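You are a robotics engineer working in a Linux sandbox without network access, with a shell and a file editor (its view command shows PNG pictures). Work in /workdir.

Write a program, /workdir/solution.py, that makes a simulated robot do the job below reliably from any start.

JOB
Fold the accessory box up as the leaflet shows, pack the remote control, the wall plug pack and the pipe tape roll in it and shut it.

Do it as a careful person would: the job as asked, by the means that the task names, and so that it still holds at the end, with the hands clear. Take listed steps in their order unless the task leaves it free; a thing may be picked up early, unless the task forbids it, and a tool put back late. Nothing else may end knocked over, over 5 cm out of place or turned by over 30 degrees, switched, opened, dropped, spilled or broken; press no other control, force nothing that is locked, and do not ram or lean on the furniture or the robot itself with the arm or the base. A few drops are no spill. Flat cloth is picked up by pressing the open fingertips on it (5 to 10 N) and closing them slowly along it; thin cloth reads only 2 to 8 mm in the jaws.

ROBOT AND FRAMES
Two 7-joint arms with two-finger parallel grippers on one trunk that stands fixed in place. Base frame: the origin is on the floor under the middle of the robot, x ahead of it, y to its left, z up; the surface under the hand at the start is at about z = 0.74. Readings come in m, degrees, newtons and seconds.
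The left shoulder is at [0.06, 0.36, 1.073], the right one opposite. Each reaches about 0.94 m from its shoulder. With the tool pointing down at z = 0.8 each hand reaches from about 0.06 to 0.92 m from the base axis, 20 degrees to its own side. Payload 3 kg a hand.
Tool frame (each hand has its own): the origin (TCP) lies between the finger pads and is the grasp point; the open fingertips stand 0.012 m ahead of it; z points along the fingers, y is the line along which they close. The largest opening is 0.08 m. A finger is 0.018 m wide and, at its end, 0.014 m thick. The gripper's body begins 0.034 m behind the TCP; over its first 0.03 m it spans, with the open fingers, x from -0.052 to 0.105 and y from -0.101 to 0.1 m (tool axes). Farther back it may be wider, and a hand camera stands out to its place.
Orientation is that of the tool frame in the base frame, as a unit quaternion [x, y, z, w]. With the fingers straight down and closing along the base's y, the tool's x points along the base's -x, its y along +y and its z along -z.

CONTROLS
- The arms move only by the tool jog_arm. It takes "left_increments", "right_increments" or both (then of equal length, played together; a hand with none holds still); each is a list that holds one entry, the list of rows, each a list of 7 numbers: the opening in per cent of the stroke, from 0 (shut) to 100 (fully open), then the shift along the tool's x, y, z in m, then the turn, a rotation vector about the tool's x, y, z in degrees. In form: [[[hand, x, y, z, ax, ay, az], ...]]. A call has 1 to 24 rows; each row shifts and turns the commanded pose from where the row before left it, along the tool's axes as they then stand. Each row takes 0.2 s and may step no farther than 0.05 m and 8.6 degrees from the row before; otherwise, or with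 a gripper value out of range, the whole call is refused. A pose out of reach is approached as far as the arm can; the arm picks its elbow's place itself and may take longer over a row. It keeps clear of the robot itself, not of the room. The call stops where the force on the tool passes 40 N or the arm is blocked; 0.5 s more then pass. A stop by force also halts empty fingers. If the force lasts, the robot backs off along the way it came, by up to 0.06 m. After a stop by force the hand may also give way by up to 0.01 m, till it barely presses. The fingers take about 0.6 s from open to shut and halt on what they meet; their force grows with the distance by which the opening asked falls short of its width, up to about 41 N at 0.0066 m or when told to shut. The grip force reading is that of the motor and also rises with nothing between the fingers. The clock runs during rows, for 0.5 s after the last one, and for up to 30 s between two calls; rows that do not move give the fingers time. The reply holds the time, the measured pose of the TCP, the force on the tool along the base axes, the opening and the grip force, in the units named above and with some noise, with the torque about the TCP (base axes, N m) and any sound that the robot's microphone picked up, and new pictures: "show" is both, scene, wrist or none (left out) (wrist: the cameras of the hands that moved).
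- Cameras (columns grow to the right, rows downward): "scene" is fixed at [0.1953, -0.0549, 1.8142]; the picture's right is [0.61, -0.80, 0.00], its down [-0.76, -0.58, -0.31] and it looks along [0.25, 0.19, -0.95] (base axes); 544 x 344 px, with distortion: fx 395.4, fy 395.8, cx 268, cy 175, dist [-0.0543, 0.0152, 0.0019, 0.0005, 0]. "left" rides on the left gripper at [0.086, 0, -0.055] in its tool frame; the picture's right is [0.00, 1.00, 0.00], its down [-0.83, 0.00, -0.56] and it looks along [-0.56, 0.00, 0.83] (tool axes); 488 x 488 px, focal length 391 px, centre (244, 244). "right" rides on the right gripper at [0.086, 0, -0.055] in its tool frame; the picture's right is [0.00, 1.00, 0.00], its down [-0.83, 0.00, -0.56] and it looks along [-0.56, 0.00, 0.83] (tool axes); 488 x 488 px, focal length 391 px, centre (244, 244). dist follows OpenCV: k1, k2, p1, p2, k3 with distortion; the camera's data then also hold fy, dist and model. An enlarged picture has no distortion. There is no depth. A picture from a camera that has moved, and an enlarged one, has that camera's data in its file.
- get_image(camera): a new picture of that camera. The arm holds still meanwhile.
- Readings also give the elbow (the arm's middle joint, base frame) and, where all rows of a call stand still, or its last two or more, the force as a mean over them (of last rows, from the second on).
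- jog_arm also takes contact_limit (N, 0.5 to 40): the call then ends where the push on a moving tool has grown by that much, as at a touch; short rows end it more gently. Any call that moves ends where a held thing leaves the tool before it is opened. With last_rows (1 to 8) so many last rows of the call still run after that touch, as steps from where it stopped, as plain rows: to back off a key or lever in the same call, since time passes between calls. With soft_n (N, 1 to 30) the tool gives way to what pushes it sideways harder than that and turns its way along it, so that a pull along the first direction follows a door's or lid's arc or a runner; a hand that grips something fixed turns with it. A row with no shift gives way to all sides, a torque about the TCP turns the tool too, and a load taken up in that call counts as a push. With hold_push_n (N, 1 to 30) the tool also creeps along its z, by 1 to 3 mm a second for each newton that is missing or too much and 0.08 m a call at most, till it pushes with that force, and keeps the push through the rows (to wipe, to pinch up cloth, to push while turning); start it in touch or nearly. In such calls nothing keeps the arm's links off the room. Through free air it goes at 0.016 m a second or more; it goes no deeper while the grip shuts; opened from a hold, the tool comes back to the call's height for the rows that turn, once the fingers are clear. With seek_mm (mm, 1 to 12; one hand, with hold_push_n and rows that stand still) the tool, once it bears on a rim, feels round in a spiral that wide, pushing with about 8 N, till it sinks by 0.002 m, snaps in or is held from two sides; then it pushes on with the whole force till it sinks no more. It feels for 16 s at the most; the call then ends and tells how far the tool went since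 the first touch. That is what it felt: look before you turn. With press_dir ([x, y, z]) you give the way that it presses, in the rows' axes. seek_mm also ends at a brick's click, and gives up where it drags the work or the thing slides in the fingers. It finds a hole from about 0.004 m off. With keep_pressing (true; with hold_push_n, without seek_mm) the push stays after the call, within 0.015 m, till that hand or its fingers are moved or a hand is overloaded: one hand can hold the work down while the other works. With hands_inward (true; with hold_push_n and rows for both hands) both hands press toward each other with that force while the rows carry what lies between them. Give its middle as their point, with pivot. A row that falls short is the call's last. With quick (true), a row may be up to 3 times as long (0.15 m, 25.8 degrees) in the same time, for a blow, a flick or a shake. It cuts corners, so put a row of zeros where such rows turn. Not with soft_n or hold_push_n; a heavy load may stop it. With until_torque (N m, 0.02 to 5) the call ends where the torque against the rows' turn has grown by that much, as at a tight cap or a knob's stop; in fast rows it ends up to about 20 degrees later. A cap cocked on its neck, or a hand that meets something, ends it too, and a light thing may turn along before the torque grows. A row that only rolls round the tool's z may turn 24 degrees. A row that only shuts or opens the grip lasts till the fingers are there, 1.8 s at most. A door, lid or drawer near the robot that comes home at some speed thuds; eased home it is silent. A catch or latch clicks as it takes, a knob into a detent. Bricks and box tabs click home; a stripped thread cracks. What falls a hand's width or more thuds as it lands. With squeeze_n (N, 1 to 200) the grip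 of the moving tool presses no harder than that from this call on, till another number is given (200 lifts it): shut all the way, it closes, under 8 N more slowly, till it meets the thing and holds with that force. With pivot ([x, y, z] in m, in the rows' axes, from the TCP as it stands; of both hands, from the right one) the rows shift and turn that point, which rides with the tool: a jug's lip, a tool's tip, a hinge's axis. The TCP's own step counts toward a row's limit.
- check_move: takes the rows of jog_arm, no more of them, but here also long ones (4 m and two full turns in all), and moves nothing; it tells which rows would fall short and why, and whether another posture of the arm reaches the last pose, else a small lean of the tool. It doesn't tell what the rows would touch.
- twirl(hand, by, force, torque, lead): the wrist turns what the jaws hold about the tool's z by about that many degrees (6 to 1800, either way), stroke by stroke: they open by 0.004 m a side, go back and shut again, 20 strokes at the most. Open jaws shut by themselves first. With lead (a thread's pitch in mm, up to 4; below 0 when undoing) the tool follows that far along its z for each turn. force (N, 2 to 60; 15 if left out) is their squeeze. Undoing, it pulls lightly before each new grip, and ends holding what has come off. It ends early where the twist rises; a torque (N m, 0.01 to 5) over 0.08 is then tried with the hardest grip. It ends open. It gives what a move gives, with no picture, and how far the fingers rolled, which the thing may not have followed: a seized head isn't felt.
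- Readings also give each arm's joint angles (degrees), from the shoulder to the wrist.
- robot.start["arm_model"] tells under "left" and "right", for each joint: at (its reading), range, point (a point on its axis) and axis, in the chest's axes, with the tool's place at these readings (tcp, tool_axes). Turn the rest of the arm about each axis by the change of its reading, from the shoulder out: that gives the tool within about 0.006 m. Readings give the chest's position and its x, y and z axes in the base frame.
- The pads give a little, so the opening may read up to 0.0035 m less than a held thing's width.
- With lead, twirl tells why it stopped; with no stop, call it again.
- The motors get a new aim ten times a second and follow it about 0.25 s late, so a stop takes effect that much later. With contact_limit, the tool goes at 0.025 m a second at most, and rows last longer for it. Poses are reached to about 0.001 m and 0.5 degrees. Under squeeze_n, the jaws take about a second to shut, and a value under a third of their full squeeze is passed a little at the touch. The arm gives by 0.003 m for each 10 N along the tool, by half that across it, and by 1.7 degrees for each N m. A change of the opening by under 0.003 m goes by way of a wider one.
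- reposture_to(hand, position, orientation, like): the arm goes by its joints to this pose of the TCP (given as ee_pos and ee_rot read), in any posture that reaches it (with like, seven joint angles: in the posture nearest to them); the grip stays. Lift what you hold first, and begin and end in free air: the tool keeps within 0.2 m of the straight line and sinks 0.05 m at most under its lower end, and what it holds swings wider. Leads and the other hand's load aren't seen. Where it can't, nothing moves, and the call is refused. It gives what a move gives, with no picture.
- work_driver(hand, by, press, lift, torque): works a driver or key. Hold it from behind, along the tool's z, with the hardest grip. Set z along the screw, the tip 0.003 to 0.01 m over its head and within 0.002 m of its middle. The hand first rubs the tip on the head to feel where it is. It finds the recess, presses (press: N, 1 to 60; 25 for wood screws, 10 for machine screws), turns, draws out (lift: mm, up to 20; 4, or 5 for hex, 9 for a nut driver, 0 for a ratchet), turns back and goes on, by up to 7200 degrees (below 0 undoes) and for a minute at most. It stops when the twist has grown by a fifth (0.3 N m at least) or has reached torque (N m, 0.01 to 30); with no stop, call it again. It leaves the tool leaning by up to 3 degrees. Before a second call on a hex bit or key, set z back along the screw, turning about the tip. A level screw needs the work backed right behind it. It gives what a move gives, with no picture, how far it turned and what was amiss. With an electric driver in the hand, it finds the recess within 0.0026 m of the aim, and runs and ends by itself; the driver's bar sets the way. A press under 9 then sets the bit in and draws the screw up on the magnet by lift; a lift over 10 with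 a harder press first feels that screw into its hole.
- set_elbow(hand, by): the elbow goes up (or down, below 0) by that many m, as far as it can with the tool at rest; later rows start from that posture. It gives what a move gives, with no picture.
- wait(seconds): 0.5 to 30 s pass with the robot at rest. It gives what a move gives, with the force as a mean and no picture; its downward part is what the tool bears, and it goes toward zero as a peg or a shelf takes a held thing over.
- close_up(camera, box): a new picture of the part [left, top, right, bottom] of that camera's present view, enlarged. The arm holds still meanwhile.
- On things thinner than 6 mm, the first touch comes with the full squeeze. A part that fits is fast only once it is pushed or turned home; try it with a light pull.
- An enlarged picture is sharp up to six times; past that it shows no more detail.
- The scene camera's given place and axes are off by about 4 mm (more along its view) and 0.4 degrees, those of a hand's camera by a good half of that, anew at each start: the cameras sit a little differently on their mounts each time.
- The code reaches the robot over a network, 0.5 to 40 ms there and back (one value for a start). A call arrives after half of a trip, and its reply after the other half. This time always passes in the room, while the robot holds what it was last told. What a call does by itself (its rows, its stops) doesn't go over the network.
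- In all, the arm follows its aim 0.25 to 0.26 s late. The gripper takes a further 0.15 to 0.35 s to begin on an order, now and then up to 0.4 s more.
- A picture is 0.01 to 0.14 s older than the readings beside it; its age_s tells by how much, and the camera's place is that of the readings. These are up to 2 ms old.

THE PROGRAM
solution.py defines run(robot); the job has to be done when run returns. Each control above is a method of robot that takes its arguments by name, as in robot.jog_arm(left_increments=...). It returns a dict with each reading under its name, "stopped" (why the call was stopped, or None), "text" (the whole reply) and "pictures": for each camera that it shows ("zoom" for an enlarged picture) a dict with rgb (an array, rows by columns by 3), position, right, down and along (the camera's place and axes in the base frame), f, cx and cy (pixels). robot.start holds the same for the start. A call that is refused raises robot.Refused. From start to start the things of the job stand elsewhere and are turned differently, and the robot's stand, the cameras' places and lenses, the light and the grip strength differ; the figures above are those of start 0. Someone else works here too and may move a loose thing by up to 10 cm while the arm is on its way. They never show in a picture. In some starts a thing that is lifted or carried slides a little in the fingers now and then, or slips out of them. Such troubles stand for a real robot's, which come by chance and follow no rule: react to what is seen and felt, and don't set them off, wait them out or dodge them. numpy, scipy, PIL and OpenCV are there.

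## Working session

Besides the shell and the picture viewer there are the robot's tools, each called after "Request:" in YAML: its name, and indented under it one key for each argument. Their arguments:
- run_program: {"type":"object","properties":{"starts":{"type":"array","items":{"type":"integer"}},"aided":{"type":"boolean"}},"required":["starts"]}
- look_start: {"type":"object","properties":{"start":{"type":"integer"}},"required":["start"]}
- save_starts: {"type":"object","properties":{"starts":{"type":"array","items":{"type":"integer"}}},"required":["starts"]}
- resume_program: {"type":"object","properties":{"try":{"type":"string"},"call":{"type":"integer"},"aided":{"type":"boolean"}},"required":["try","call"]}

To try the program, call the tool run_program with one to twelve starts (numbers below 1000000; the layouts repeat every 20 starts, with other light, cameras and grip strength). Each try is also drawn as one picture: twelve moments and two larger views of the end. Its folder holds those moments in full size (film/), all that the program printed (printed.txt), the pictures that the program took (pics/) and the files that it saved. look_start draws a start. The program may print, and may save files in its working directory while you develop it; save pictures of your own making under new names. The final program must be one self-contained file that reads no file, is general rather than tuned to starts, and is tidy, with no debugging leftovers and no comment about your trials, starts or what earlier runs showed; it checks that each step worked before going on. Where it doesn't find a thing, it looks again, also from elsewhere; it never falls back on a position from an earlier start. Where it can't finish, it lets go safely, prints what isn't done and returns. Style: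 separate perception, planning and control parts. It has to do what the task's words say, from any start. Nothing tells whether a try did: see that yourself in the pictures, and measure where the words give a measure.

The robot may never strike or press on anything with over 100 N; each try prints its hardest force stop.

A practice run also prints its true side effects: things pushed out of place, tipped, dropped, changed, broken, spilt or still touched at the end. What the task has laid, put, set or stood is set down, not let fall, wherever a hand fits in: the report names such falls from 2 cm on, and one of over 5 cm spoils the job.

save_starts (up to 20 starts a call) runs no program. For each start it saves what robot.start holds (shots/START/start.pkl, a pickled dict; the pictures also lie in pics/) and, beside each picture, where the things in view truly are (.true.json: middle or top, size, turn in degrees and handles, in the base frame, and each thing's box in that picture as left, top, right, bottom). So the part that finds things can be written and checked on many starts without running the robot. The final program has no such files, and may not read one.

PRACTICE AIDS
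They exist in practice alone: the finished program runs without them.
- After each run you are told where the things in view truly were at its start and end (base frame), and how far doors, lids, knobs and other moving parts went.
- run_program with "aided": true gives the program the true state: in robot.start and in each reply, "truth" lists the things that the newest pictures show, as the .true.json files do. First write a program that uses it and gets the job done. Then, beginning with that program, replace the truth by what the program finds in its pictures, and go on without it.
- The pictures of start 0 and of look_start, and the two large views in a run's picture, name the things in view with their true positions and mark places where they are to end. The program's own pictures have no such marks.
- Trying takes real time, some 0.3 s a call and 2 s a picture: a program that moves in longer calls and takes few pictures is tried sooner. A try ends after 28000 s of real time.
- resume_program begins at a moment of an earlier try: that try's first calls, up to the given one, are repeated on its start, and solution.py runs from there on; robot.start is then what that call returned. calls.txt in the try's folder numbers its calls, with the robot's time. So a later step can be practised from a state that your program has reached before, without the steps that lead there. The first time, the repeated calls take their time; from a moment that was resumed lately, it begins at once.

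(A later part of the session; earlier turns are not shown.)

```bash
cd /workdir/dev; wc -l src/*; cat mk.sh; cat src/10_geometry.py src/30_plan.py
```

```text
  154 src/10_geometry.py
   35 src/20_truth.py
  329 src/25_eyes.py
  328 src/30_plan.py
  239 src/40_control.py
  673 src/50_fold.py
  114 src/90_dev.py
 1872 total
#!/bin/bash
# mk.sh stub|eyes|final [extra]
cd /workdir/dev/src
case $1 in
stub) cat 10_geometry.py 20_truth.py 30_plan.py 40_control.py 50_fold.py 90_dev.py $2 > /workdir/solution.py;;
eyes) cat 10_geometry.py 20_truth.py 25_eyes.py 30_plan.py 40_control.py 50_fold.py 90_dev.py $2 > /workdir/solution.py;;
final) cat 10_geometry.py 25_eyes.py 30_plan.py 40_control.py 50_fold.py > /workdir/solution.py;;
esac
"""Folds a roll-end mailer box from its blank, packs three accessories in it and shuts it.

Plans are written in the box frame, in millimetres and degrees: the origin lies on the table under the
middle of the box's base, u runs toward the lid, v to the left and w up. A slope is an angle from the u axis
toward the w axis. Poses in the robot's base frame are in metres.
"""
from collections import namedtuple

import cv2
import numpy as np
from scipy.optimize import least_squares
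from scipy.spatial.transform import Rotation

# ======================================================================================================
# Geometry
# ======================================================================================================

LEFT, RIGHT = 1, -1
HAND = {LEFT: 'left', RIGHT: 'right'}
TIP_AHEAD = 0.012
FULL_OPENING = 80.0
HALF_FINGER, FINGER_CORNER = 9.0, 0.3

Pose = namedtuple('Pose', 'position axes opening')      # of the TCP, in the base frame
Aim = namedtuple('Aim', 'tip axes opening', defaults=(None,))       # of the fingertips, in a Frame


class Failed(Exception):
    """A step could not be done."""


def vec(*values):
    return np.array(values, float)


def turn(axis, degrees):
    return Rotation.from_euler(axis, degrees, degrees=True).as_matrix()


def sin(degrees):
    return np.sin(np.radians(degrees))


def cos(degrees):
    return np.cos(np.radians(degrees))


def wrap(degrees, period=360.0):
    return (degrees + period / 2) % period - period / 2


def heading(slope):
    return vec(cos(slope), 0, sin(slope))


def steps(first, last, step):
    """Evenly spaced values after first, up to and including last."""
    count = max(1, int(np.ceil(abs(last - first) / step)))
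    return np.linspace(first, last, count + 1)[1:]


class Frame:
    """A level frame on the table."""

    def __init__(self, origin, yaw=0.0):
        self.origin = np.array(origin, float)
        self.yaw = float(yaw)
        self.axes = turn('z', yaw)

    def to_world(self, points):
        return self.origin + np.asarray(points, float) @ self.axes.T / 1000

    def to_local(self, points):
        return (np.asarray(points, float) - self.origin) @ self.axes * 1000

    def shifted(self, u=0.0, v=0.0, w=0.0, yaw=0.0):
        return Frame(self.to_world((u, v, w)), self.yaw + yaw)

    def distance(self, other):
        return float(np.linalg.norm(self.to_local(other.origin)[:2]))

    def pose(self, aim):
        axes = self.axes @ aim.axes
        return Pose(self.to_world(aim.tip) - TIP_AHEAD * axes[:, 2], axes, aim.opening)

    def aim(self, pose):
        return Aim(self.to_local(pose.position + TIP_AHEAD * pose.axes[:, 2]), self.axes.T @ pose.axes, pose.opening)


ROOM = Frame((0, 0, 0))
TABLE = Frame((0.46, 0, 0.74))              # about the middle of the table, till the blank is found


# ======================================================================================================
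# The things of the job
# ======================================================================================================

HALF_DEPTH, HALF_WIDTH, WALL = 61.5, 103.3, 62.0
LID, TUCK = 120.5, 56.5
EAR_CREASE, WING_CREASE = 100.3, 92.5
CARD = 3.0
MID_CARD = CARD / 2

Panel = namedtuple('Panel', 'parent hinge axis outline')
Item = namedtuple('Item', 'width length height')

REMOTE, PLUGS, TAPE = 'remote control', 'wall plug pack', 'pipe tape roll'
ITEMS = {REMOTE: Item(44, 135, 18), PLUGS: Item(70, 45, 22), TAPE: Item(50, 50, 25)}


def blank_panels():
    """The panels as they lie in the flat blank, each after the one that it is creased to."""
    def oblong(u0, u1, v0, v1):
        return [(u0, v0), (u1, v0), (u1, v1), (u0, v1)]

    def panel(parent, hinge, axis, outline, scale=(1, 1)):
        outline = np.array(outline, float) * scale
        return Panel(parent, vec(*hinge, MID_CARD), vec(*axis, 0), np.c_[outline, np.full(len(outline), MID_CARD)])
    notch = [(-123.5 + 11 * cos(angle), 11 * sin(angle)) for angle in range(90, -91, -45)]
    panels = {
        'base': panel(None, (0, 0), (0, 1), oblong(-HALF_DEPTH, HALF_DEPTH, -HALF_WIDTH, HALF_WIDTH)),
        'front wall': panel('base', (-HALF_DEPTH, 0), (0, 1), oblong(-123.5, -HALF_DEPTH, -100.5, 100.5) + notch),
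        'back wall': panel('base', (HALF_DEPTH, 0), (0, -1), oblong(HALF_DEPTH, 124, -100.5, 100.5)),
        'lid': panel('back wall', (124, 0), (0, -1), oblong(124, 244.5, -WING_CREASE, WING_CREASE)),
        'tuck': panel('lid', (244.5, 0), (0, -1), [(244.5, -87), (283, -87), (296, -80), (301, -66),
                                                   (301, 66), (296, 80), (283, 87), (244.5, 87)])}
    ear = [(64.5, 100.5), (122, 100.5), (120, 132), (106, 157), (67, 157), (64.5, 154)]
    wing = [(128, 92.5), (140, 118), (158, 135), (178, 146), (219, 146), (238, 92.5)]
    for side, name in HAND.items():
        for part, parent, crease, outline, ahead in (
                ('front ear', 'front wall', EAR_CREASE, ear, -1),
                ('back ear', 'back wall', EAR_CREASE, ear, 1),
                ('wing', 'lid', WING_CREASE, wing, 1),
                ('outer wall', 'base', HALF_WIDTH, oblong(-62.5, 62.5, HALF_WIDTH, 166.5), 1),
                ('wall top', f'{name} outer wall', 166.5, oblong(-58.5, 58.5, 166.5, 172.5), 1),
                ('inner wall', f'{name} wall top', 172.5, [(-58.5, 172.5), (58.5, 172.5), (56, 234), (-56, 234)], 1)):
            panels[f'{name} {part}'] = panel(parent, (0, side * crease), (side, 0), outline, (ahead, side))
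    return panels


PANELS = blank_panels()
BLANK_CORNERS = np.vstack([panel.outline for panel in PANELS.values()])


def panel_places(folds):
    """For each panel, the rotation and offset that take it from the flat blank to its place in the box frame."""
    places = {None: (np.eye(3), np.zeros(3))}
    for name, panel in PANELS.items():
        rotation, offset = places[panel.parent]
        bend = cv2.Rodrigues(panel.axis * np.radians(folds[name]))[0]
        places[name] = rotation @ bend, offset + rotation @ (panel.hinge - bend @ panel.hinge)
    return places


# ======================================================================================================
# Planning
# ======================================================================================================

HOLD_AT, HOLD_INSIDE_WING = 70.0, 48.0      # how far from the middle a hand holds the front wall
LIFT_AT = 30.0
OVERVIEWS = (240.0, 390.0, 160.0)           # how far to each side the hands look over the table
LID_UP, LID_WIDE = 85.0, 35.0               # slopes of the lid
OPEN_CREASE = vec(66.9, 0, 63.3)            # the lid's crease while the back wall leans out
SHUT_CREASE = vec(61.5, 0, 63.5)
LEAST_WALL, LEAST_EAR, LEAST_WING, LEAST_LID = 55.0, 72.0, 84.0, 5.0        # angles at which a fold will do
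LOCKED_SIDE = {'outer wall': 90, 'wall top': 80, 'inner wall': 99, 'front ear': 90, 'back ear': 90}

# Joint angles near which each kind of work begins; the two arms are mirror images.
PINNING_POSTURE = (15, 20, 10, 120, 40, 60, 90)
HOLDING_POSTURE = (5, -10, 25, 160, 23, 28, -80)
NEAR_POSTURE = (22, -13, 8, 162, 4, 30, 26)
SIDEWAYS_POSTURE = (-31, 33, 39, 126, 24, 27, -115)
RAISING_POSTURE = (-22, -8, 30, 160, 58, 38, -133)

Packing = namedtuple('Packing', 'bite spin lean tip')
PACKING = {REMOTE: Packing(9, 90, -8, (0, 0, 29)),
           PLUGS: Packing(11, 0, 0, (-20, -28, 24)),
           TAPE: Packing(10, 0, 0, (-20, 39, 28))}


def upright_posture(spin):
    return [20, 15, 10, 135, -5, 30, 40 - spin]


def attitude(side, spin=0.0, out=0.0, away=0.0, swing=0.0):
    """Tool axes of a hand that points down with its camera toward the robot, then is turned.

    spin rolls the camera toward the hand's own side, out leans the wrist to that side, away leans it away
    from the robot, and swing turns the leaning hand about the vertical in the same sense as spin.
    """
    return (turn('z', -side * swing) @ turn('y', away) @ turn('x', -side * out) @ turn('z', -side * spin)
            @ np.diag([-1.0, 1.0, -1.0]))


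def moved(aim, u=0.0, v=0.0, w=0.0):
    return aim._replace(tip=np.asarray(aim.tip, float) + (u, v, w))


def lookout(side):
    """A hand high beside the box, its camera facing the box."""
    return Aim((10, side * 230, 320), attitude(side, spin=90), FULL_OPENING)


def overview(side, v):
    """A hand high over the near edge of the table, its camera facing ahead."""
    return Aim((-90, side * v, 370), attitude(side, away=8), FULL_OPENING)


def work_place(blank, far_limit):
    """Where the box is folded: ahead of the chest, and within the depth of table that the blank covers."""
    near_limit = blank.to_world(BLANK_CORNERS)[:, 0].min()
    return Frame((max(np.clip(far_limit - 0.215, 0.44, 0.46), near_limit + 0.075), 0, blank.origin[2]))


def swinging_place(place, far_limit):
    """Where the back wall is folded: as near the work place as the lid, which still lies flat, allows."""
    return Frame((min(place.origin[0], far_limit - 0.315), *place.origin[1:]))


# -- front and back wall -------------------------------------------------------------------------------

def facing_side(blank):
    """The hand toward which the front wall faces."""
    return LEFT if blank.to_world((-400, 0, 0))[1] > 0 else RIGHT


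def front_edge(angle):
    """The lower corner of the front wall's free edge."""
    return vec(-HALF_DEPTH - WALL * cos(angle) - sin(angle), 0, MID_CARD + WALL * sin(angle) - cos(angle))


def at_front_edge(side, w):
    return Aim(vec(-138, side * LIFT_AT, w), attitude(side, away=2), 0)


def pinning_base(side, w):
    """A shut hand that leans out of the way of the one that lifts the front wall."""
    return Aim(vec(48, -side * LIFT_AT, w), attitude(side, spin=-90, out=40, swing=45), 0)


def pinning_back(side, u, v, w):
    return Aim(vec(u, side * v, w), attitude(side, spin=180, away=20, out=12), 0)


def over_front_wall(side, u, v, w, opening=None):
    return Aim(vec(u, side * v, w), attitude(side, spin=90, out=5), opening)


def before_front_wall(side, angle):
    """A shut hand that pushes the front wall up."""
    if angle <= 75:
        return Aim((-HALF_DEPTH - WALL * cos(angle) - 10.5, side * LIFT_AT, WALL * sin(angle) - 14),
                   attitude(side, away=2))
    tip = (-HALF_DEPTH - 48 * cos(angle) - 10.5, side * (LIFT_AT + np.interp(angle, (95, 120), (0, 12))),
           MID_CARD + 48 * sin(angle) + np.interp(angle, (75, 110), (0, 4)))
    return Aim(tip, attitude(side, out=np.interp(angle, (75, 110), (0, 14)), away=np.interp(angle, (75, 120), (0, -8))))


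def holding(side, at, lean=0.0, crease=vec(-HALF_DEPTH, 0, MID_CARD)):
    """A hand that has the front wall in its jaws, the wall leaning away from the robot."""
    out = 7 if at > (HOLD_AT + HOLD_INSIDE_WING) / 2 else 2
    return Aim(crease + 28 * heading(90 - lean) + (0, side * at, 0), attitude(side, spin=90, out=out, away=lean))


def swung(side, at, angle, short=0.0, drawn=0.0):
    """The holding hand has swung the base up about the back wall's crease, which was drawn nearer."""
    crease = vec(HALF_DEPTH - drawn, 0, MID_CARD) + (2 * HALF_DEPTH - short) * heading(180 - angle)
    return holding(side, at, np.interp(angle, (90, 120, 130), (0, 30, 35)), crease)


def tipped_back(point, pitch):
    """Where a point of the box is when the box is tipped back about the back wall's crease."""
    pivot = vec(HALF_DEPTH, 0, MID_CARD)
    return pivot + turn('y', pitch) @ (point - pivot)


def tipping(side, at, pitch):
    return holding(side, at, pitch, tipped_back(vec(-HALF_DEPTH, 0, MID_CARD), pitch))


# -- ears and wings ------------------------------------------------------------------------------------

def peg(side, place, axes):
    """An open hand that has the tip of its inner finger at the place."""
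    return Aim(np.asarray(place, float) + side * 47 * axes[:, 1], axes, FULL_OPENING)


def at_front_ear(side, angle):
    off = 9 * abs(cos(angle)) + 7 * abs(sin(angle)) + MID_CARD
    return peg(side, (-HALF_DEPTH + 40 * sin(angle) - off * cos(angle),
                      side * (EAR_CREASE + 40 * cos(angle) + off * sin(angle)), 36), attitude(side))


def at_back_ear(side, angle, slope):
    """An open hand that folds an ear of the back wall, which stands at the slope."""
    def blend(*values):
        return np.interp(angle, (-20, 10, 45, 75, 105, 135), values)
    axes = attitude(side, spin=blend(97, 78, 50, 22, 0, -3), out=blend(31, 28, 24, 19, 5, 0),
                    away=blend(0, -5, -11, -10, -10, -5))
    radius, off = blend(42, 40, 41, 44, 44, 41), blend(14, 15, 15, 13, 12, 11)
    place = (vec(HALF_DEPTH, side * (EAR_CREASE + radius * cos(angle) + off * sin(angle)), 0)
             + blend(35, 32, 31, 32, 32, 35) * heading(slope)
             + (radius * sin(angle) - off * cos(angle)) * heading(slope + 90))
    return peg(side, place, axes)


def wing_pitch(angle):
    """How far the box is tipped back while a wing is folded, so that the hand need not lean."""
    return np.interp(angle, (45, 105, 135), (0, 10, 12))


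def at_wing(side, angle):
    """An open hand that folds a wing, touching it low so that the lid itself hardly bends."""
    def blend(*values):
        return np.interp(angle, (-20, 10, 45, 75, 105, 135, 165, 180), values)
    axes = attitude(side, spin=blend(97, 70, 45, 24, 2, -4, -6, -6), out=blend(33, 28, 24, 20, 11, 2, 0, 0),
                    away=blend(2, 0, -2, -6, -9, -8, -8, -6))
    slope = LID_UP - wing_pitch(angle) + blend(0, 3, 3, 0, -3, -9, -15, -21)
    radius, off = 42, blend(24, 22, 17, 17, 16, 15, 12, 12)
    place = (tipped_back(OPEN_CREASE, wing_pitch(angle)) + 57 * heading(slope)
             + (radius * sin(angle) - off * cos(angle)) * heading(slope + 90)
             + (0, side * (WING_CREASE + radius * cos(angle) + off * sin(angle)), 0))
    return peg(side, place, axes)


# -- side walls ----------------------------------------------------------------------------------------

def beside_box(side, u, v, w):
    return Aim((u, side * v, w), attitude(side, spin=90, out=28), 0)


def under_side_flap(side, angle, reach=132.5):
    """A shut hand that bears the side flap's edge without sliding along it."""
    def blend(*values):
        return np.interp(angle, (45, 60, 72, 85), values)
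    tip = (blend(-47, -40, -20, 0), side * (HALF_WIDTH + reach * cos(angle) + blend(2, -2, 9, 22.5)),
           MID_CARD + reach * sin(angle) - blend(13.5, 23, 33, 34))
    return Aim(tip, attitude(side, spin=blend(90, 90, 48, 0), out=blend(28, 28, 22, 15)), 0)


def behind_wing(side, slope, v=126.0):
    """A shut hand that pushes back wall and lid forward by a wing that is still flat."""
    return beside_box(side, HALF_DEPTH + 138 * cos(slope) + 28, v, 138 * sin(slope))


def straddling(side, v, w, opening, lean):
    """A hand astride a side wall, the lower edge of its inner pad at v and w."""
    axes = attitude(side, out=lean)
    return Aim(vec(0, side * v, w) + side * opening / 2 * axes[:, 1], axes, opening)


def astride_side_wall(side, w, opening=None):
    return Aim(vec(0, side * EAR_CREASE, w), attitude(side), opening)


# -- lid -----------------------------------------------------------------------------------------------

def on_tuck(side, lid, tuck, reach=24.0):
    """A hand that has the tuck flap between its jaws; lid and tuck are their slopes."""
    tip = OPEN_CREASE + LID * heading(lid) + reach * heading(tuck) + (0, side * 45, 0)
    return Aim(tip, attitude(side, spin=90, out=15, away=90 - tuck))


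def hooking(side, edge, opening):
    """An open hand, its jaws along u, that has the lower edge of its far pad at the given place."""
    return Aim(edge + (-opening / 2, side * 35, 0), attitude(side, spin=90, out=15), opening)


def astride_tuck(side, slope):
    """The jaws stand on both sides of the tuck flap of a lid that rests at the slope."""
    return hooking(side, OPEN_CREASE + LID * heading(slope) + 20 * heading(slope + 56) + (30, 0, 0),
                   np.interp(slope, (40, 60), (60, FULL_OPENING)))


def behind_tuck(side, slope, opening=50.0):
    """The far finger leads the lid to the slope by the outside of the tuck flap."""
    tuck = slope + np.interp(slope, (40, 88), (56, 64))
    crease = OPEN_CREASE - (np.interp(slope, (40, 65), (0, 4)), 0, 0)
    lever = np.interp(slope, (88, 115), (24, 28))
    rolled = 14 * max(0.0, sin(tuck - 180))
    return hooking(side, crease + LID * heading(slope) + lever * heading(tuck) + (3 + rolled) * heading(tuck - 90), opening)


def claw(side, gape, lean=40.0):
    """An open hand with one finger on the lid, which gapes by that angle, and one behind the back wall."""
    slope = 180 - gape
    behind = np.interp(gape, (24, 34, 45), (2, 1.5, 11))
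    reach = min(80.0, (FULL_OPENING * cos(lean) - behind) / cos(min(gape, 60)))
    near = SHUT_CREASE + reach * heading(slope) + (MID_CARD + 14 * max(0.0, sin(gape - lean))) * heading(slope - 90)
    return Aim(near + FULL_OPENING / 2 * heading(-lean) + (0, side * 35, 0),
               attitude(side, spin=90, out=10, away=lean), FULL_OPENING)


def before_tuck(side, gape, bend, off=0.0):
    """A shut hand that bends the tuck flap from outside while the claw backs the box."""
    slope = 180 - gape + bend
    axes = attitude(side, out=15, away=-13)
    touch = (SHUT_CREASE + (6, side * 15, 0) + LID * heading(180 - gape) + 34 * heading(slope)
             + (MID_CARD + off) * heading(slope - 90))
    return Aim(touch + 9 * axes[:, 0] - side * 14 * axes[:, 1], axes, 0)


# -- accessories ---------------------------------------------------------------------------------------

Grasp = namedtuple('Grasp', 'side spin lean width')


def grasp_axes(grasp):
    """Leaning about the line along which the jaws close keeps their pads upright."""
    return attitude(grasp.side, grasp.spin) @ turn('y', grasp.lean)


def over_item(grasp, w, opening=None):
    return Aim(vec(0, 0, w), grasp_axes(grasp), opening)


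def grip_height(name):
    return ITEMS[name].height - PACKING[name].bite


def packing_ways(side, name):
    """The aims that bring an accessory over the box, into it and to its place, and the hand out again."""
    packing = PACKING[name]
    u, v, w = packing.tip
    ways = ([(-30, side * 200, 92), (u - 15, 0.8 * v, 92)],
            [(u, 0.8 * v, 80), (u, 0.8 * v, 50), (u, v, 44)],
            [(u, v, w)],
            [(u, v, 45), (u - 5, 0.8 * v, 90), (-30, side * 200, 130)])
    return [[Aim(tip, attitude(side, packing.spin, away=packing.lean)) for tip in way] for way in ways]


def footprint(name, spot):
    """Points round an accessory that lies at the spot."""
    item = ITEMS[name]
    return spot.to_world([(u * item.width / 2, v * item.length / 2, 0) for u in (-1, 0, 1) for v in (-1, 0, 1)])


def in_the_way(name, spot, blank, place, far_limit):
    """Whether an accessory lies where the blank or the hands will pass."""
    points, between = footprint(name, spot), swinging_place(place, far_limit)
    for share in np.linspace(0, 1, 12):
        frame = Frame(blank.origin + share * (between.origin - blank.origin), (1 - share) * blank.yaw)
        u, v, _ = frame.to_local(points).T
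        if np.any((u > -110) & (u < 85) & (abs(v) < 252) | (u < 315) & (abs(v) < 165)):
            return True
    u, v, _ = place.to_local(points).T
    return bool(np.any((u > -110) & (u < 130) & (abs(v) < 275) | (u < 300) & (abs(v) < 175)))


def parking_spot(spot, others, place, crowded):
    """The nearest free spot far out on the accessory's own side of the table, where it is easy to grasp."""
    side = LEFT if spot.origin[1] > 0 else RIGHT
    spots = [Frame(place.to_world((u, side * v, 0)), spot.yaw) for u in range(30, 220, 20) for v in (400, 440, 480)]
    return min(spots, key=lambda free: free.distance(spot) + 10 * crowded(free)
               + sum(10 * max(0.0, 150 - free.distance(other)) for other in others))


def grasps(name, spot, for_packing):
    """The grasps that suit an accessory, the preferred ones first."""
    item, side = ITEMS[name], LEFT if spot.origin[1] > 0 else RIGHT

    def spin(yaw, middle):
        return middle + wrap(side * (90 - yaw) - middle, 180)
    if name == TAPE:
        ways = [(0, item.width)]
    else:
        ways = [(spin(spot.yaw, 0.85 * PACKING[name].spin), item.width)]
    if name == PLUGS and not for_packing:
        ways.insert(0, (spin(spot.yaw + 90, 0), item.length))
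    return [Grasp(side, way, lean, width) for lean in ((0,) if for_packing else (0, -15, 15, 30))
            for way, width in ways]


def crowding(grasp, spot, shoulder, far_limit):
    """By how many mm a grasp brings the wrist too near its shoulder or the hand beyond the free table."""
    axes = grasp_axes(grasp)
    wrist = spot.origin - 0.22 * axes[:, 2]
    cramped = 0.325 - np.linalg.norm((wrist - shoulder)[:2])
    body = spot.origin[0] - 0.046 * axes[0, 2] + 0.1 * abs(axes[0, 1]) + 0.02 * abs(axes[0, 0])
    return 1000 * max(0.0, cramped, body - max(far_limit, spot.origin[0] + 0.02) - 0.02)
```

```bash
cd /workdir/dev; cat src/40_control.py
```

```text
# ======================================================================================================
# Control
# ======================================================================================================

ROW_TIME = 0.2
ROWS_PER_CALL = 24
YIELD = 0.45            # mm that a hand gives for each newton
FAST, STEADY, SLOW, CREEP = 220.0, 80.0, 25.0, 4.5


class Stopped(Failed):
    """A move ended before its last pose."""


class Slipped(Stopped):
    """A move ended because the jaws lost what they had."""


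def solve_joints(model, chest, pose, seed):
    """Joint angles near the seed at which an arm has its tool at the pose; all in degrees."""
    points, axes = np.array(model['point']) + chest, np.array(model['axis'])
    low, high = (np.array(model['range']) + (3, -3)).T
    joints = np.array(seed, float)
    for _ in range(100):
        rotation, offset, lines = np.eye(3), np.zeros(3), []
        for point, axis, angle in zip(points, axes, joints - model['at']):
            lines.append((rotation @ point + offset, rotation @ axis))
            step = Rotation.from_rotvec(axis * angle, degrees=True).as_matrix()
            rotation, offset = rotation @ step, offset + rotation @ (point - step @ point)
        tcp = rotation @ (model['tcp'] + chest) + offset
        askew = Rotation.from_matrix(pose.axes @ (rotation @ np.transpose(model['tool_axes'])).T).as_rotvec()
        error = np.r_[pose.position - tcp, 0.3 * askew]
        if np.linalg.norm(error) < 3e-4:
            break
        jacobian = np.array([np.r_[np.cross(axis, tcp - point), 0.3 * axis] for point, axis in lines]).T
        change = np.degrees(jacobian.T @ np.linalg.solve(jacobian @ jacobian.T + 1e-4 * np.eye(6), error))
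        joints = np.clip(joints + change * min(1.0, 17.0 / np.abs(change).max()), low, high)
    return joints


class Arms:
    """Moves both hands through aims that are given in a frame, and keeps the newest readings."""

    def __init__(self, robot):
        self.robot = robot
        self.reply = robot.start
        self.models = robot.start['arm_model']
        self.chest = np.array(robot.start['chest position'])
        self.command = {side: self.measured(side) for side in HAND}
        self.trail = {side: [] for side in HAND}
        self.clicked = False

    def measured(self, side):
        name = HAND[side]
        return Pose(np.array(self.reply[name + '_ee_pos']),
                    Rotation.from_quat(self.reply[name + '_ee_rot']).as_matrix(), self.width(side))

    def width(self, side):
        return 1000 * self.reply[HAND[side] + '_gripper_width']

    def force(self, side, frame):
        """The force on the tool along the frame's axes."""
        name = HAND[side]
        return np.array(self.reply.get(name + '_mean force', self.reply[name + '_ft_force'])) @ frame.axes

    def tip(self, side, frame):
        return frame.aim(self.measured(side)).tip

    def aim(self, side, frame):
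        return frame.aim(self.command[side])

    def shoulder(self, side):
        return self.chest + self.models[HAND[side]]['point'][1]

    def slack(self, frame, side, aims, seed):
        """How many degrees the elbow could still bend at the tightest of the aims."""
        model = self.models[HAND[side]]
        return model['range'][3][1] - max(solve_joints(model, self.chest, frame.pose(aim), seed)[3] for aim in aims)

    def move(self, frame, paths, speed=FAST, turn_rate=42.0, **options):
        """Plays the paths (an aim or a list of aims for each side) together; speed is in mm/s."""
        paths = {side: [frame.pose(aim) for aim in ([path] if isinstance(path, Aim) else path)]
                 for side, path in paths.items()}
        track = self._interpolate(paths, speed * ROW_TIME / 1000, turn_rate * ROW_TIME)
        for first in range(0, len(track), ROWS_PER_CALL):
            rows = {side: [] for side in paths}
            for poses in track[first:first + ROWS_PER_CALL]:
                for side, pose in poses.items():
                    rows[side].append(self._row(self.command[side], pose))
                    self.trail[side].append(pose)
                    self.command[side] = pose
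            self._call('jog_arm', **{HAND[side] + '_increments': [rows[side]] for side in rows}, **options)
            self._check([side for side in paths if np.any(np.abs(np.array(rows[side])[:, 1:]) > 1e-9)])

    def insist(self, frame, side, path, speed=FAST, **options):
        """A move of jaws that work on springy card, which may come and go between them."""
        for _ in range(3):
            try:
                return self.move(frame, {side: path}, speed, **options)
            except Slipped:
                path = path if isinstance(path, Aim) else path[-1]
        return self.move(frame, {side: path}, speed, **options)

    def touch(self, frame, side, path, speed, limit):
        """Moves till the hand meets something, and tells whether it did."""
        try:
            self.move(frame, {side: path}, speed, contact_limit=limit)
        except Slipped:
            raise
        except Stopped:
            if not self.reply['stopped']:
                raise
            return True
        return False

    def shift(self, frame, side, by, speed=SLOW, pause=0):
        """Shifts a hand; over a pause of so many rows the force on it is read as a mean."""
        self.insist(frame, side, [moved(self.aim(side, frame), *by)] * (1 + pause), speed)

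    def settle(self, frame, side, tip, speed=SLOW):
        """Takes out what a free hand's fingertips are off the given place."""
        self.shift(frame, side, np.asarray(tip, float) - self.tip(side, frame), speed)

    def bear(self, frame, side, wanted, within=3.0, speed=10.0, until_click=False):
        """Shifts a hand that is in touch till the force on it is the wanted one."""
        for _ in range(5):
            missing = np.asarray(wanted, float) - self.force(side, frame)
            if np.linalg.norm(missing) < within or until_click and self.clicked:
                return
            self.shift(frame, side, np.clip(-0.75 * YIELD * missing, -8, 8), speed, pause=3)

    def unload(self, frame, side, rise, speed=15.0):
        """Lets a hand give way to the force on it and rise a little."""
        self.shift(frame, side, self.force(side, frame) * YIELD + (0, 0, rise), speed)

    def jaws(self, side, opening, rows=3):
        self.insist(ROOM, side, [self.aim(side, ROOM)._replace(opening=opening)] * rows)

    def reposture(self, frame, side, aim, seed):
        pose = frame.pose(aim)
        like = solve_joints(self.models[HAND[side]], self.chest, pose, seed)
        self._call('reposture_to', hand=HAND[side], position=pose.position.tolist(), like=like.tolist(),
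                   orientation=Rotation.from_matrix(pose.axes).as_quat().tolist())
        self.command[side] = pose._replace(opening=self.command[side].opening)
        self.trail[side] = [self.command[side]]
        self._check([side])

    def back_out(self, side, height):
        """Takes a hand back along the way it came, never downward, till its fingertips are above the height."""
        way = [ROOM.aim(self.measured(side))._replace(opening=None)]
        for aim in self._way_back(side):
            if way[-1].tip[2] > 1000 * height:
                break
            way.append(moved(aim, w=max(0.0, way[-1].tip[2] - aim.tip[2])))
        way.append(moved(way[-1], w=max(0.0, 1000 * height - way[-1].tip[2])))
        self.insist(ROOM, side, way, STEADY)

    def back_down(self, side, goal):
        """Takes a hand back along the way it came, till it is at the height of the goal, and then to the goal."""
        goal, way = ROOM.aim(goal), []
        for aim in self._way_back(side):
            if aim.tip[2] < goal.tip[2] + 8:
                break
            way.append(aim)
        self.insist(ROOM, side, way + [goal], 50)

    def rest(self, seconds=0.5):
        self._call('wait', seconds=seconds)

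    def pictures(self):
        """The reply that holds a picture of each camera, taken with both hands at rest."""
        self.move(ROOM, {side: [self.aim(side, ROOM)] * 2 for side in HAND}, show='both')
        return self.reply

    def _way_back(self, side):
        """The aims that a hand has passed, from where it stands backward."""
        here, trail = self.measured(side).position, self.trail[side]
        gaps = [np.linalg.norm(pose.position - here) for pose in trail]
        passed = [index for index, gap in enumerate(gaps) if gap < min(gaps) + 0.003]
        for pose in trail[passed[-1]::-1] if trail else []:
            if np.linalg.norm(pose.position - here) > 0.008:
                here = pose.position
                yield ROOM.aim(pose)._replace(opening=None)

    def _call(self, control, **arguments):
        try:
            self.reply = getattr(self.robot, control)(**arguments)
        except self.robot.Refused as refusal:
            raise Failed(f'the robot refused a move: {refusal}') from refusal
        self.clicked = self.clicked or 'click' in self.reply['text']

    def _check(self, sides):
        """Raises Stopped where the call was stopped or a hand settles farther off than its load explains."""
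        if self.reply['stopped']:
            self._accept(HAND)
            raise (Slipped if 'left the tool' in self.reply['stopped'] else Stopped)(self.reply['stopped'])
        if not all(self._arrived(side, 2.5) for side in sides):
            self.rest()
        short = [side for side in sides if not self._arrived(side, 5.0)]
        if short:
            self._accept(short)
            raise Stopped(f'the {HAND[short[0]]} hand fell short of its aim')

    def _arrived(self, side, within):
        now, command = self.measured(side), self.command[side]
        off = 1000 * np.linalg.norm(now.position - command.position)
        askew = np.degrees(Rotation.from_matrix(now.axes.T @ command.axes).magnitude())
        return off < within + 0.7 * np.linalg.norm(self.reply[HAND[side] + '_ft_force']) and askew < 4.0

    def _accept(self, sides):
        """Takes the measured poses for the commanded ones, as the robot does after a stop."""
        for side in sides:
            self.command[side] = self.measured(side)._replace(opening=self.command[side].opening)

    def _interpolate(self, paths, stride, swing):
        last = {side: self.command[side] for side in paths}
        track = []
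        for index in range(max(map(len, paths.values()))):
            goals = {side: path[min(index, len(path) - 1)] for side, path in paths.items()}
            turns = {side: Rotation.from_matrix(last[side].axes.T @ goal.axes).as_rotvec()
                     for side, goal in goals.items()}
            length = max(max(np.linalg.norm(goal.position - last[side].position) / stride,
                             np.degrees(np.linalg.norm(turns[side])) / swing) for side, goal in goals.items())
            count = max(1, int(np.ceil(length - 1e-6)))
            for share in np.arange(1, count + 1) / count:
                track.append({side: Pose(last[side].position + share * (goal.position - last[side].position),
                                         last[side].axes @ Rotation.from_rotvec(share * turns[side]).as_matrix(),
                                         last[side].opening if goal.opening is None else goal.opening)
                              for side, goal in goals.items()})
            last = track[-1]
        return track

    @staticmethod
    def _row(before, after):
        shift = before.axes.T @ (after.position - before.position)
        swing = Rotation.from_matrix(before.axes.T @ after.axes).as_rotvec(degrees=True)
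        return [float(np.clip(100 * after.opening / FULL_OPENING, 0, 100)), *shift.tolist(), *swing.tolist()]
```

```bash
cd /workdir/dev; sed -n 1,350p src/50_fold.py
```

```text
# ======================================================================================================
# The job
# ======================================================================================================

Load = namedtuple('Load', 'name grasp level')       # level is the frame in which the grasp is meant


class Job:
    """The steps of the job, with what is known of the box and the accessories."""

    def __init__(self, robot):
        self.arms = Arms(robot)
        self.eyes = Eyes()
        self.box = TABLE
        self.folds = dict.fromkeys(PANELS, 0.0)
        self.locked = set()                         # the sides whose walls have clicked home
        self.spots = {}                             # of the accessories on the table
        self.far_limit = 0.0                        # up to this x the table is known to be free
        self.place = None                           # where the box is folded
        self.felt_table = False
        self.holder, self.hold_at = None, HOLD_AT   # the hand on the front wall
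        self.first_side = None
        self.load = None

    # -- helpers ---------------------------------------------------------------------------------------

    def go(self, paths, speed=FAST, **options):
        self.arms.move(self.box, paths, speed, **options)

    def jump(self, side, aim, posture):
        self.arms.reposture(self.box, side, aim, posture)

    def freer_side(self, preferred, aims, posture):
        """The preferred hand, unless the aims lie too near its shoulder."""
        return max((preferred, -preferred), key=lambda side: min(8.0, self.arms.slack(self.box, side, aims(side), posture)))

    def require(self, panel, least):
        if self.folds[panel] < least:
            raise Failed(f'the {panel} stands at {self.folds[panel]:.0f} degrees')

    # -- getting over trouble --------------------------------------------------------------------------

    def attempt(self, step, tries=6):
        """Runs a step; where it fails, the hands back out, the box is measured anew and the step is run again."""
        for count in range(1, tries + 1):
            try:
                if count > 1:
                    self.withdraw()
                    self.look_again()
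                return step()
            except Failed:
                if count == tries:
                    raise

    def withdraw(self):
        """Frees each hand but the one that still holds the box, which sets the box down."""
        arms = self.arms
        if self.holder and not self.has_card(self.holder):
            self.holder = None
        if self.load and not self.has_item(self.load.grasp):
            self.load = None
        for side in HAND:
            if self.load and side == self.load.grasp.side:
                arms.back_out(side, self.box.origin[2] + 0.09)
                self.lay_aside()
            elif side != self.holder:
                arms.unload(self.box, side, 1, CREEP)
                if arms.width(side) > arms.command[side].opening + 1:
                    arms.jaws(side, min(FULL_OPENING, arms.width(side) + 20))
                arms.back_out(side, self.box.origin[2] + 0.13)
        if self.holder:
            arms.back_down(self.holder, self.box.pose(self.tipping(0)))

    def let_go(self):
        """Leaves everything standing on the table, with the hands clear of it."""
        for step in (self.withdraw, self.release, self.go_to_lookouts):
            try:
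                step()
            except Failed as trouble:
                print(f'While letting go: {trouble}.')

    # -- looking ---------------------------------------------------------------------------------------

    def go_to_lookout(self, side):
        between = Frame((self.box.origin + TABLE.origin) / 2)
        if np.linalg.norm(self.arms.tip(side, between) - lookout(side).tip) > 40:
            self.arms.reposture(between, side, lookout(side), upright_posture(90))
        if self.arms.width(side) < FULL_OPENING - 5:
            self.arms.jaws(side, FULL_OPENING, rows=1)

    def go_to_lookouts(self):
        for side in HAND:
            if side != self.holder:
                self.go_to_lookout(side)

    def look_over_table(self, v):
        for side in HAND:
            self.arms.reposture(TABLE, side, overview(side, v), upright_posture(0))
        self.arms.move(TABLE, {side: overview(side, v) for side in HAND})
        return self.arms.pictures()

    def survey(self):
        """Finds the blank and the accessories from two places for each hand; gives the pictures."""
        free = ['front wall'] if self.felt_table else []
        for v in OVERVIEWS:
            replies = [self.look_over_table(v)]
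            self.go_to_lookouts()
            replies.append(self.arms.pictures())
            try:
                self.box, self.folds = self.eyes.find_box(replies, self.box, self.folds, free)
                break
            except Failed:
                if v == OVERVIEWS[-1]:
                    raise
        if not self.felt_table:
            self.box = self.eyes.calibrate(replies, self.box, self.folds, 2.0)
        self.far_limit = max(self.far_limit, self.box.to_world(BLANK_CORNERS)[:, 0].max())
        self.place = work_place(self.box, self.far_limit)
        for name in ITEMS:
            self.spots[name] = self.eyes.find_item(replies, name, self.box) or self.seek(name)
        return replies

    def seek(self, name):
        """Looks for an accessory all over the table."""
        for v in OVERVIEWS:
            spot = self.eyes.find_item([self.look_over_table(v)], name, self.box)
            self.go_to_lookouts()
            if spot:
                return spot
        raise Failed(f'the {name} is not seen')

    def look(self, expected=()):
        """Measures where the box is and how the panels stand whose angles are expected; gives how far it was off."""
        seen, self.folds = self.eyes.find_box([self.arms.pictures()], self.box, {**self.folds, **dict(expected)}, list(expected))
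        off = self.box.distance(seen)
        if self.holder:
            aside = self.box.to_local(seen.origin)[1]
            self.box = self.box.shifted(v=aside)
            self.hold_at -= self.holder * aside
        else:
            self.box = seen
        return off

    def look_from_above(self, expected=()):
        self.go_to_lookouts()
        self.look(expected)

    def look_again(self):
        """Measures every large panel that is free to have moved."""
        if self.felt_table:
            names = ['back wall', 'lid', 'tuck'] + ['front wall'] * (not self.holder)
            names += [f'{HAND[side]} {part}' for side in set(HAND) - self.locked for part in ('outer wall', 'inner wall')]
            self.look_from_above({name: self.folds[name] for name in names})

    # -- front wall ------------------------------------------------------------------------------------

    def fold_front_wall(self):
        if self.folds['front wall'] < LEAST_WALL:
            self.raise_front_wall()
        self.hold(self.freer_side(facing_side(self.box), lambda hand: [over_front_wall(hand, -80, HOLD_AT, 110)],
                                  HOLDING_POSTURE))
        self.first_side = -self.holder

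    def raise_front_wall(self):
        surveyed = self.survey()
        for name in ITEMS:
            if in_the_way(name, self.spots[name], self.box, self.place, self.far_limit):
                self.pick_up(name, False)
                self.lay_aside()
        side = self.freer_side(facing_side(self.box), lambda hand: [at_front_edge(hand, 30), before_front_wall(hand, 120)],
                               NEAR_POSTURE)
        self.jump(-side, moved(pinning_base(-side, 200), -8, -side * 180), PINNING_POSTURE)
        self.jump(side, moved(at_front_edge(side, 100), u=48), NEAR_POSTURE)
        self.hover_over_blank(side)
        if not self.felt_table:
            self.feel_table(side)
            self.eyes.calibrate(surveyed, self.box, self.folds, 0.3)
        if self.folds['front wall'] < 18:
            self.pry_front_wall(side)
        else:
            self.go({side: [at_front_edge(side, 70), at_front_edge(side, 8)], -side: pinning_base(-side, 12)}, STEADY)
            self.pin(-side, (5, 0, 25))
        self.push_front_wall(side)
        self.look_from_above({'front wall': 66})
        self.require('front wall', LEAST_WALL)

    def hover_over_blank(self, side):
        self.go({side: moved(at_front_edge(side, 70), u=38), -side: pinning_base(-side, 60)})
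        if self.look() > 8:
            raise Failed('the blank was moved')

    def feel_table(self, side):
        over = moved(at_front_edge(side, 9), u=53)
        self.go({side: over}, STEADY)
        if not self.arms.touch(self.box, side, moved(over, w=-12), CREEP, 3):
            raise Failed('no card is felt under the hand')
        rise = self.arms.tip(side, self.box)[2] - CARD - FINGER_CORNER
        self.hover_over_blank(side)
        self.box = self.box.shifted(w=rise)
        self.place = Frame((*self.place.origin[:2], self.box.origin[2]))
        self.felt_table = True

    def pin(self, side, force):
        """Sets fingertips that hover 3 mm over the card down on it and loads them."""
        self.arms.shift(self.box, side, (0, 0, -4.5), CREEP)
        self.arms.bear(self.box, side, force)
        if self.arms.force(side, self.box)[2] < 0.7 * force[2]:
            raise Failed(f'the {HAND[side]} hand finds no hold on the card')

    def pry_front_wall(self, side, push=17.0):
        """A finger presses on the wall's cut edge and lifts it by friction, while the other hand pins the base."""
        arms, first = self.arms, max(0.0, self.folds['front wall'])
        edge, low = front_edge(first)[0], max(1.0, front_edge(first)[2] - 6)
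        self.go({side: [at_front_edge(side, 30), at_front_edge(side, low + 4)], -side: pinning_base(-side, 12)}, STEADY)
        arms.settle(self.box, side, (edge - 12.5, side * LIFT_AT, low + 1), 10)
        arms.settle(self.box, side, (edge - 7, side * LIFT_AT, low), CREEP)
        self.pin(-side, (7, 0, 25))
        for _ in range(8):
            felt = -arms.force(side, self.box)[0]
            if felt > push - 1:
                break
            arms.shift(self.box, side, (np.clip((push - felt) * YIELD, 0.3, 2 if felt < 3 else 4), 0, 0),
                       2 if felt < 3 else 5, pause=3)
        self.box = self.box.shifted(u=arms.tip(side, self.box)[0] + HALF_FINGER - edge)
        angles = [first] + [angle for angle in (8, 14, 20, 28, 37, 46, 54) if angle > first + 3]
        for reached, angle in zip(angles, angles[1:]):
            inward = heading(-reached)
            missing = push + arms.force(side, self.box) @ inward
            arms.shift(self.box, side, front_edge(angle) - front_edge(reached) + inward * np.clip(0.4 * missing, -2, 2),
                       10, pause=3)
            if -arms.force(side, self.box)[0] < 1.5:
                raise Failed('the front wall slipped off the finger')
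        arms.unload(self.box, side, 0, 3)
        arms.bear(self.box, -side, (5, 0, 23), within=4, speed=CREEP)
        self.go({side: [at_front_edge(side, 50), at_front_edge(side, 10)]}, 50)

    def push_front_wall(self, side):
        self.go({side: [before_front_wall(side, angle) for angle in steps(20, 120, 5)]}, 35)
        self.arms.rest(3.5)
        self.go({side: [before_front_wall(side, 100), moved(at_front_edge(side, 50), u=26)]}, 50)
        self.arms.unload(self.box, -side, 3)
        self.go({side: moved(at_front_edge(side, 95), u=33), -side: moved(pinning_base(-side, 160), 12, -side * 150)})

    # -- holding the box -------------------------------------------------------------------------------

    def tipping(self, pitch):
        return tipping(self.holder, self.hold_at, pitch)

    def has_card(self, side):
        return 1.2 < self.arms.width(side) < 4.5

    def check_hold(self, side, part):
        if not self.has_card(side):
            raise Failed(f'the {HAND[side]} hand does not have the {part} in its jaws')

    def hold(self, side):
        """Sees to it that this hand, and no other, holds the front wall."""
        if side == self.holder:
            return
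        at = HOLD_INSIDE_WING if self.folds[f'{HAND[side]} wing'] > 45 else HOLD_AT
        if self.holder or self.locked:
            self.grip_upright_wall(side, at)
        else:
            self.grip_leaning_wall(side, at)
        self.check_hold(side, 'front wall')
        self.release()
        self.holder, self.hold_at = side, at
        self.folds['front wall'] = 89.0

    def grip_leaning_wall(self, side, at):
        """The jaws close on the front wall, which still leans out, and set it upright."""
        def astride(share, opening):
            return moved(holding(side, at), u=-45 * cos(angle) * share)._replace(opening=opening)
        angle = self.folds['front wall']
        gap = CARD + 34 * abs(cos(angle))
        self.jump(side, moved(astride(1, None), w=100), HOLDING_POSTURE)
        self.go({side: moved(astride(1, gap + 30), w=60)}, STEADY)
        self.lower_over_wall(side, astride(1, None))
        self.arms.jaws(side, gap + 3, rows=2)
        self.arms.insist(self.box, side, [astride(share, gap * share) for share in (0.75, 0.5, 0.25, 0, 0, 0, 0)])

    def grip_upright_wall(self, side, at):
        self.jump(side, over_front_wall(side, -95, 170, 150), HOLDING_POSTURE)
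        self.go({side: [over_front_wall(side, -95, at, 110, 36), over_front_wall(side, -HALF_DEPTH, at, 85)]})
        self.lower_over_wall(side, holding(side, at))
        self.arms.jaws(side, 0, rows=6)

    def lower_over_wall(self, side, aim):
        """Lowers open jaws astride the front wall; a box that nobody holds is first checked to be in its place."""
        if not self.holder and self.look() > 10:
            raise Failed('the box was moved')
        self.go({side: aim}, STEADY)

    def release(self):
        side, self.holder = self.holder, None
        if side:
            self.arms.jaws(side, 36)
            self.go({side: [over_front_wall(side, -HALF_DEPTH, self.hold_at, 73), over_front_wall(side, -100, self.hold_at, 85),
                            over_front_wall(side, -100, 170, 130)]})

    def drag(self, goal):
        """Slides the box over the table by its front wall."""
        self.box = goal
        self.go({self.holder: self.tipping(0)}, STEADY, turn_rate=20)

    def make_room(self, depth, most=50.0):
        """Draws the box nearer if less than that many mm of table are known to be free beyond its middle."""
        self.drag(self.place.shifted(u=-np.clip(depth - 1000 * (self.far_limit - self.place.origin[0]), 0, most)))

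    # -- back wall -------------------------------------------------------------------------------------

    def fold_back_wall(self):
        self.hold(-self.first_side)
        if self.folds['back wall'] < LEAST_WALL:
            self.swing_base_over()
        self.drag(self.place)
        self.look_from_above({'back wall': 68, 'lid': 6})
        self.require('back wall', LEAST_WALL)

    def swing_base_over(self):
        """The other hand pins the back wall while the base is swung up and over about its crease."""
        arms, side, at = self.arms, self.holder, self.hold_at
        first = self.folds['back wall'] * (self.folds['back wall'] > 8)
        self.drag(swinging_place(self.place, self.far_limit))
        self.go({side: [swung(side, at, angle) for angle in steps(0, first, 5)]}, 60)
        self.jump(-side, pinning_back(-side, 150, 160, 200), upright_posture(180))
        self.go({-side: pinning_back(-side, 114, 80, 60)})
        self.go({-side: pinning_back(-side, 114, 80, 11.5)}, STEADY)
        self.pin(-side, (0, 0, 16))
        self.go({side: [swung(side, at, angle, np.interp(angle, (70, 100), (0, 5))) for angle in steps(first, 100, 5)]}, 60)
        arms.unload(self.box, -side, 3)
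        self.go({-side: [pinning_back(-side, *tip) for tip in ((150, 80, 40), (185, 200, 130), (170, 330, 210))]})
        self.go({side: [swung(side, at, angle, np.interp(angle, (112, 128), (5, 1))) for angle in steps(100, 128, 4)]}, 50)
        reached = 128
        while reached < 152 and np.linalg.norm(arms.force(side, self.box)) < 22:
            self.go({side: [swung(side, at, reached + 4), swung(side, at, reached + 8)]}, 30)
            reached += 8
        arms.rest(6)
        self.go({side: [swung(side, at, angle, 0, np.interp(angle, (100, 135), (25, 0))) for angle in steps(reached, 0, 6)]}, STEADY)
        self.check_hold(side, 'front wall')

    # -- ears ------------------------------------------------------------------------------------------

    def fold_ears(self, side):
        front, back = f'{HAND[side]} front ear', f'{HAND[side]} back ear'
        self.hold(-side)
        if self.folds[front] < LEAST_EAR:
            self.fold_front_ear(side)
        if self.folds[back] < LEAST_EAR:
            self.fold_back_ear(side)
```

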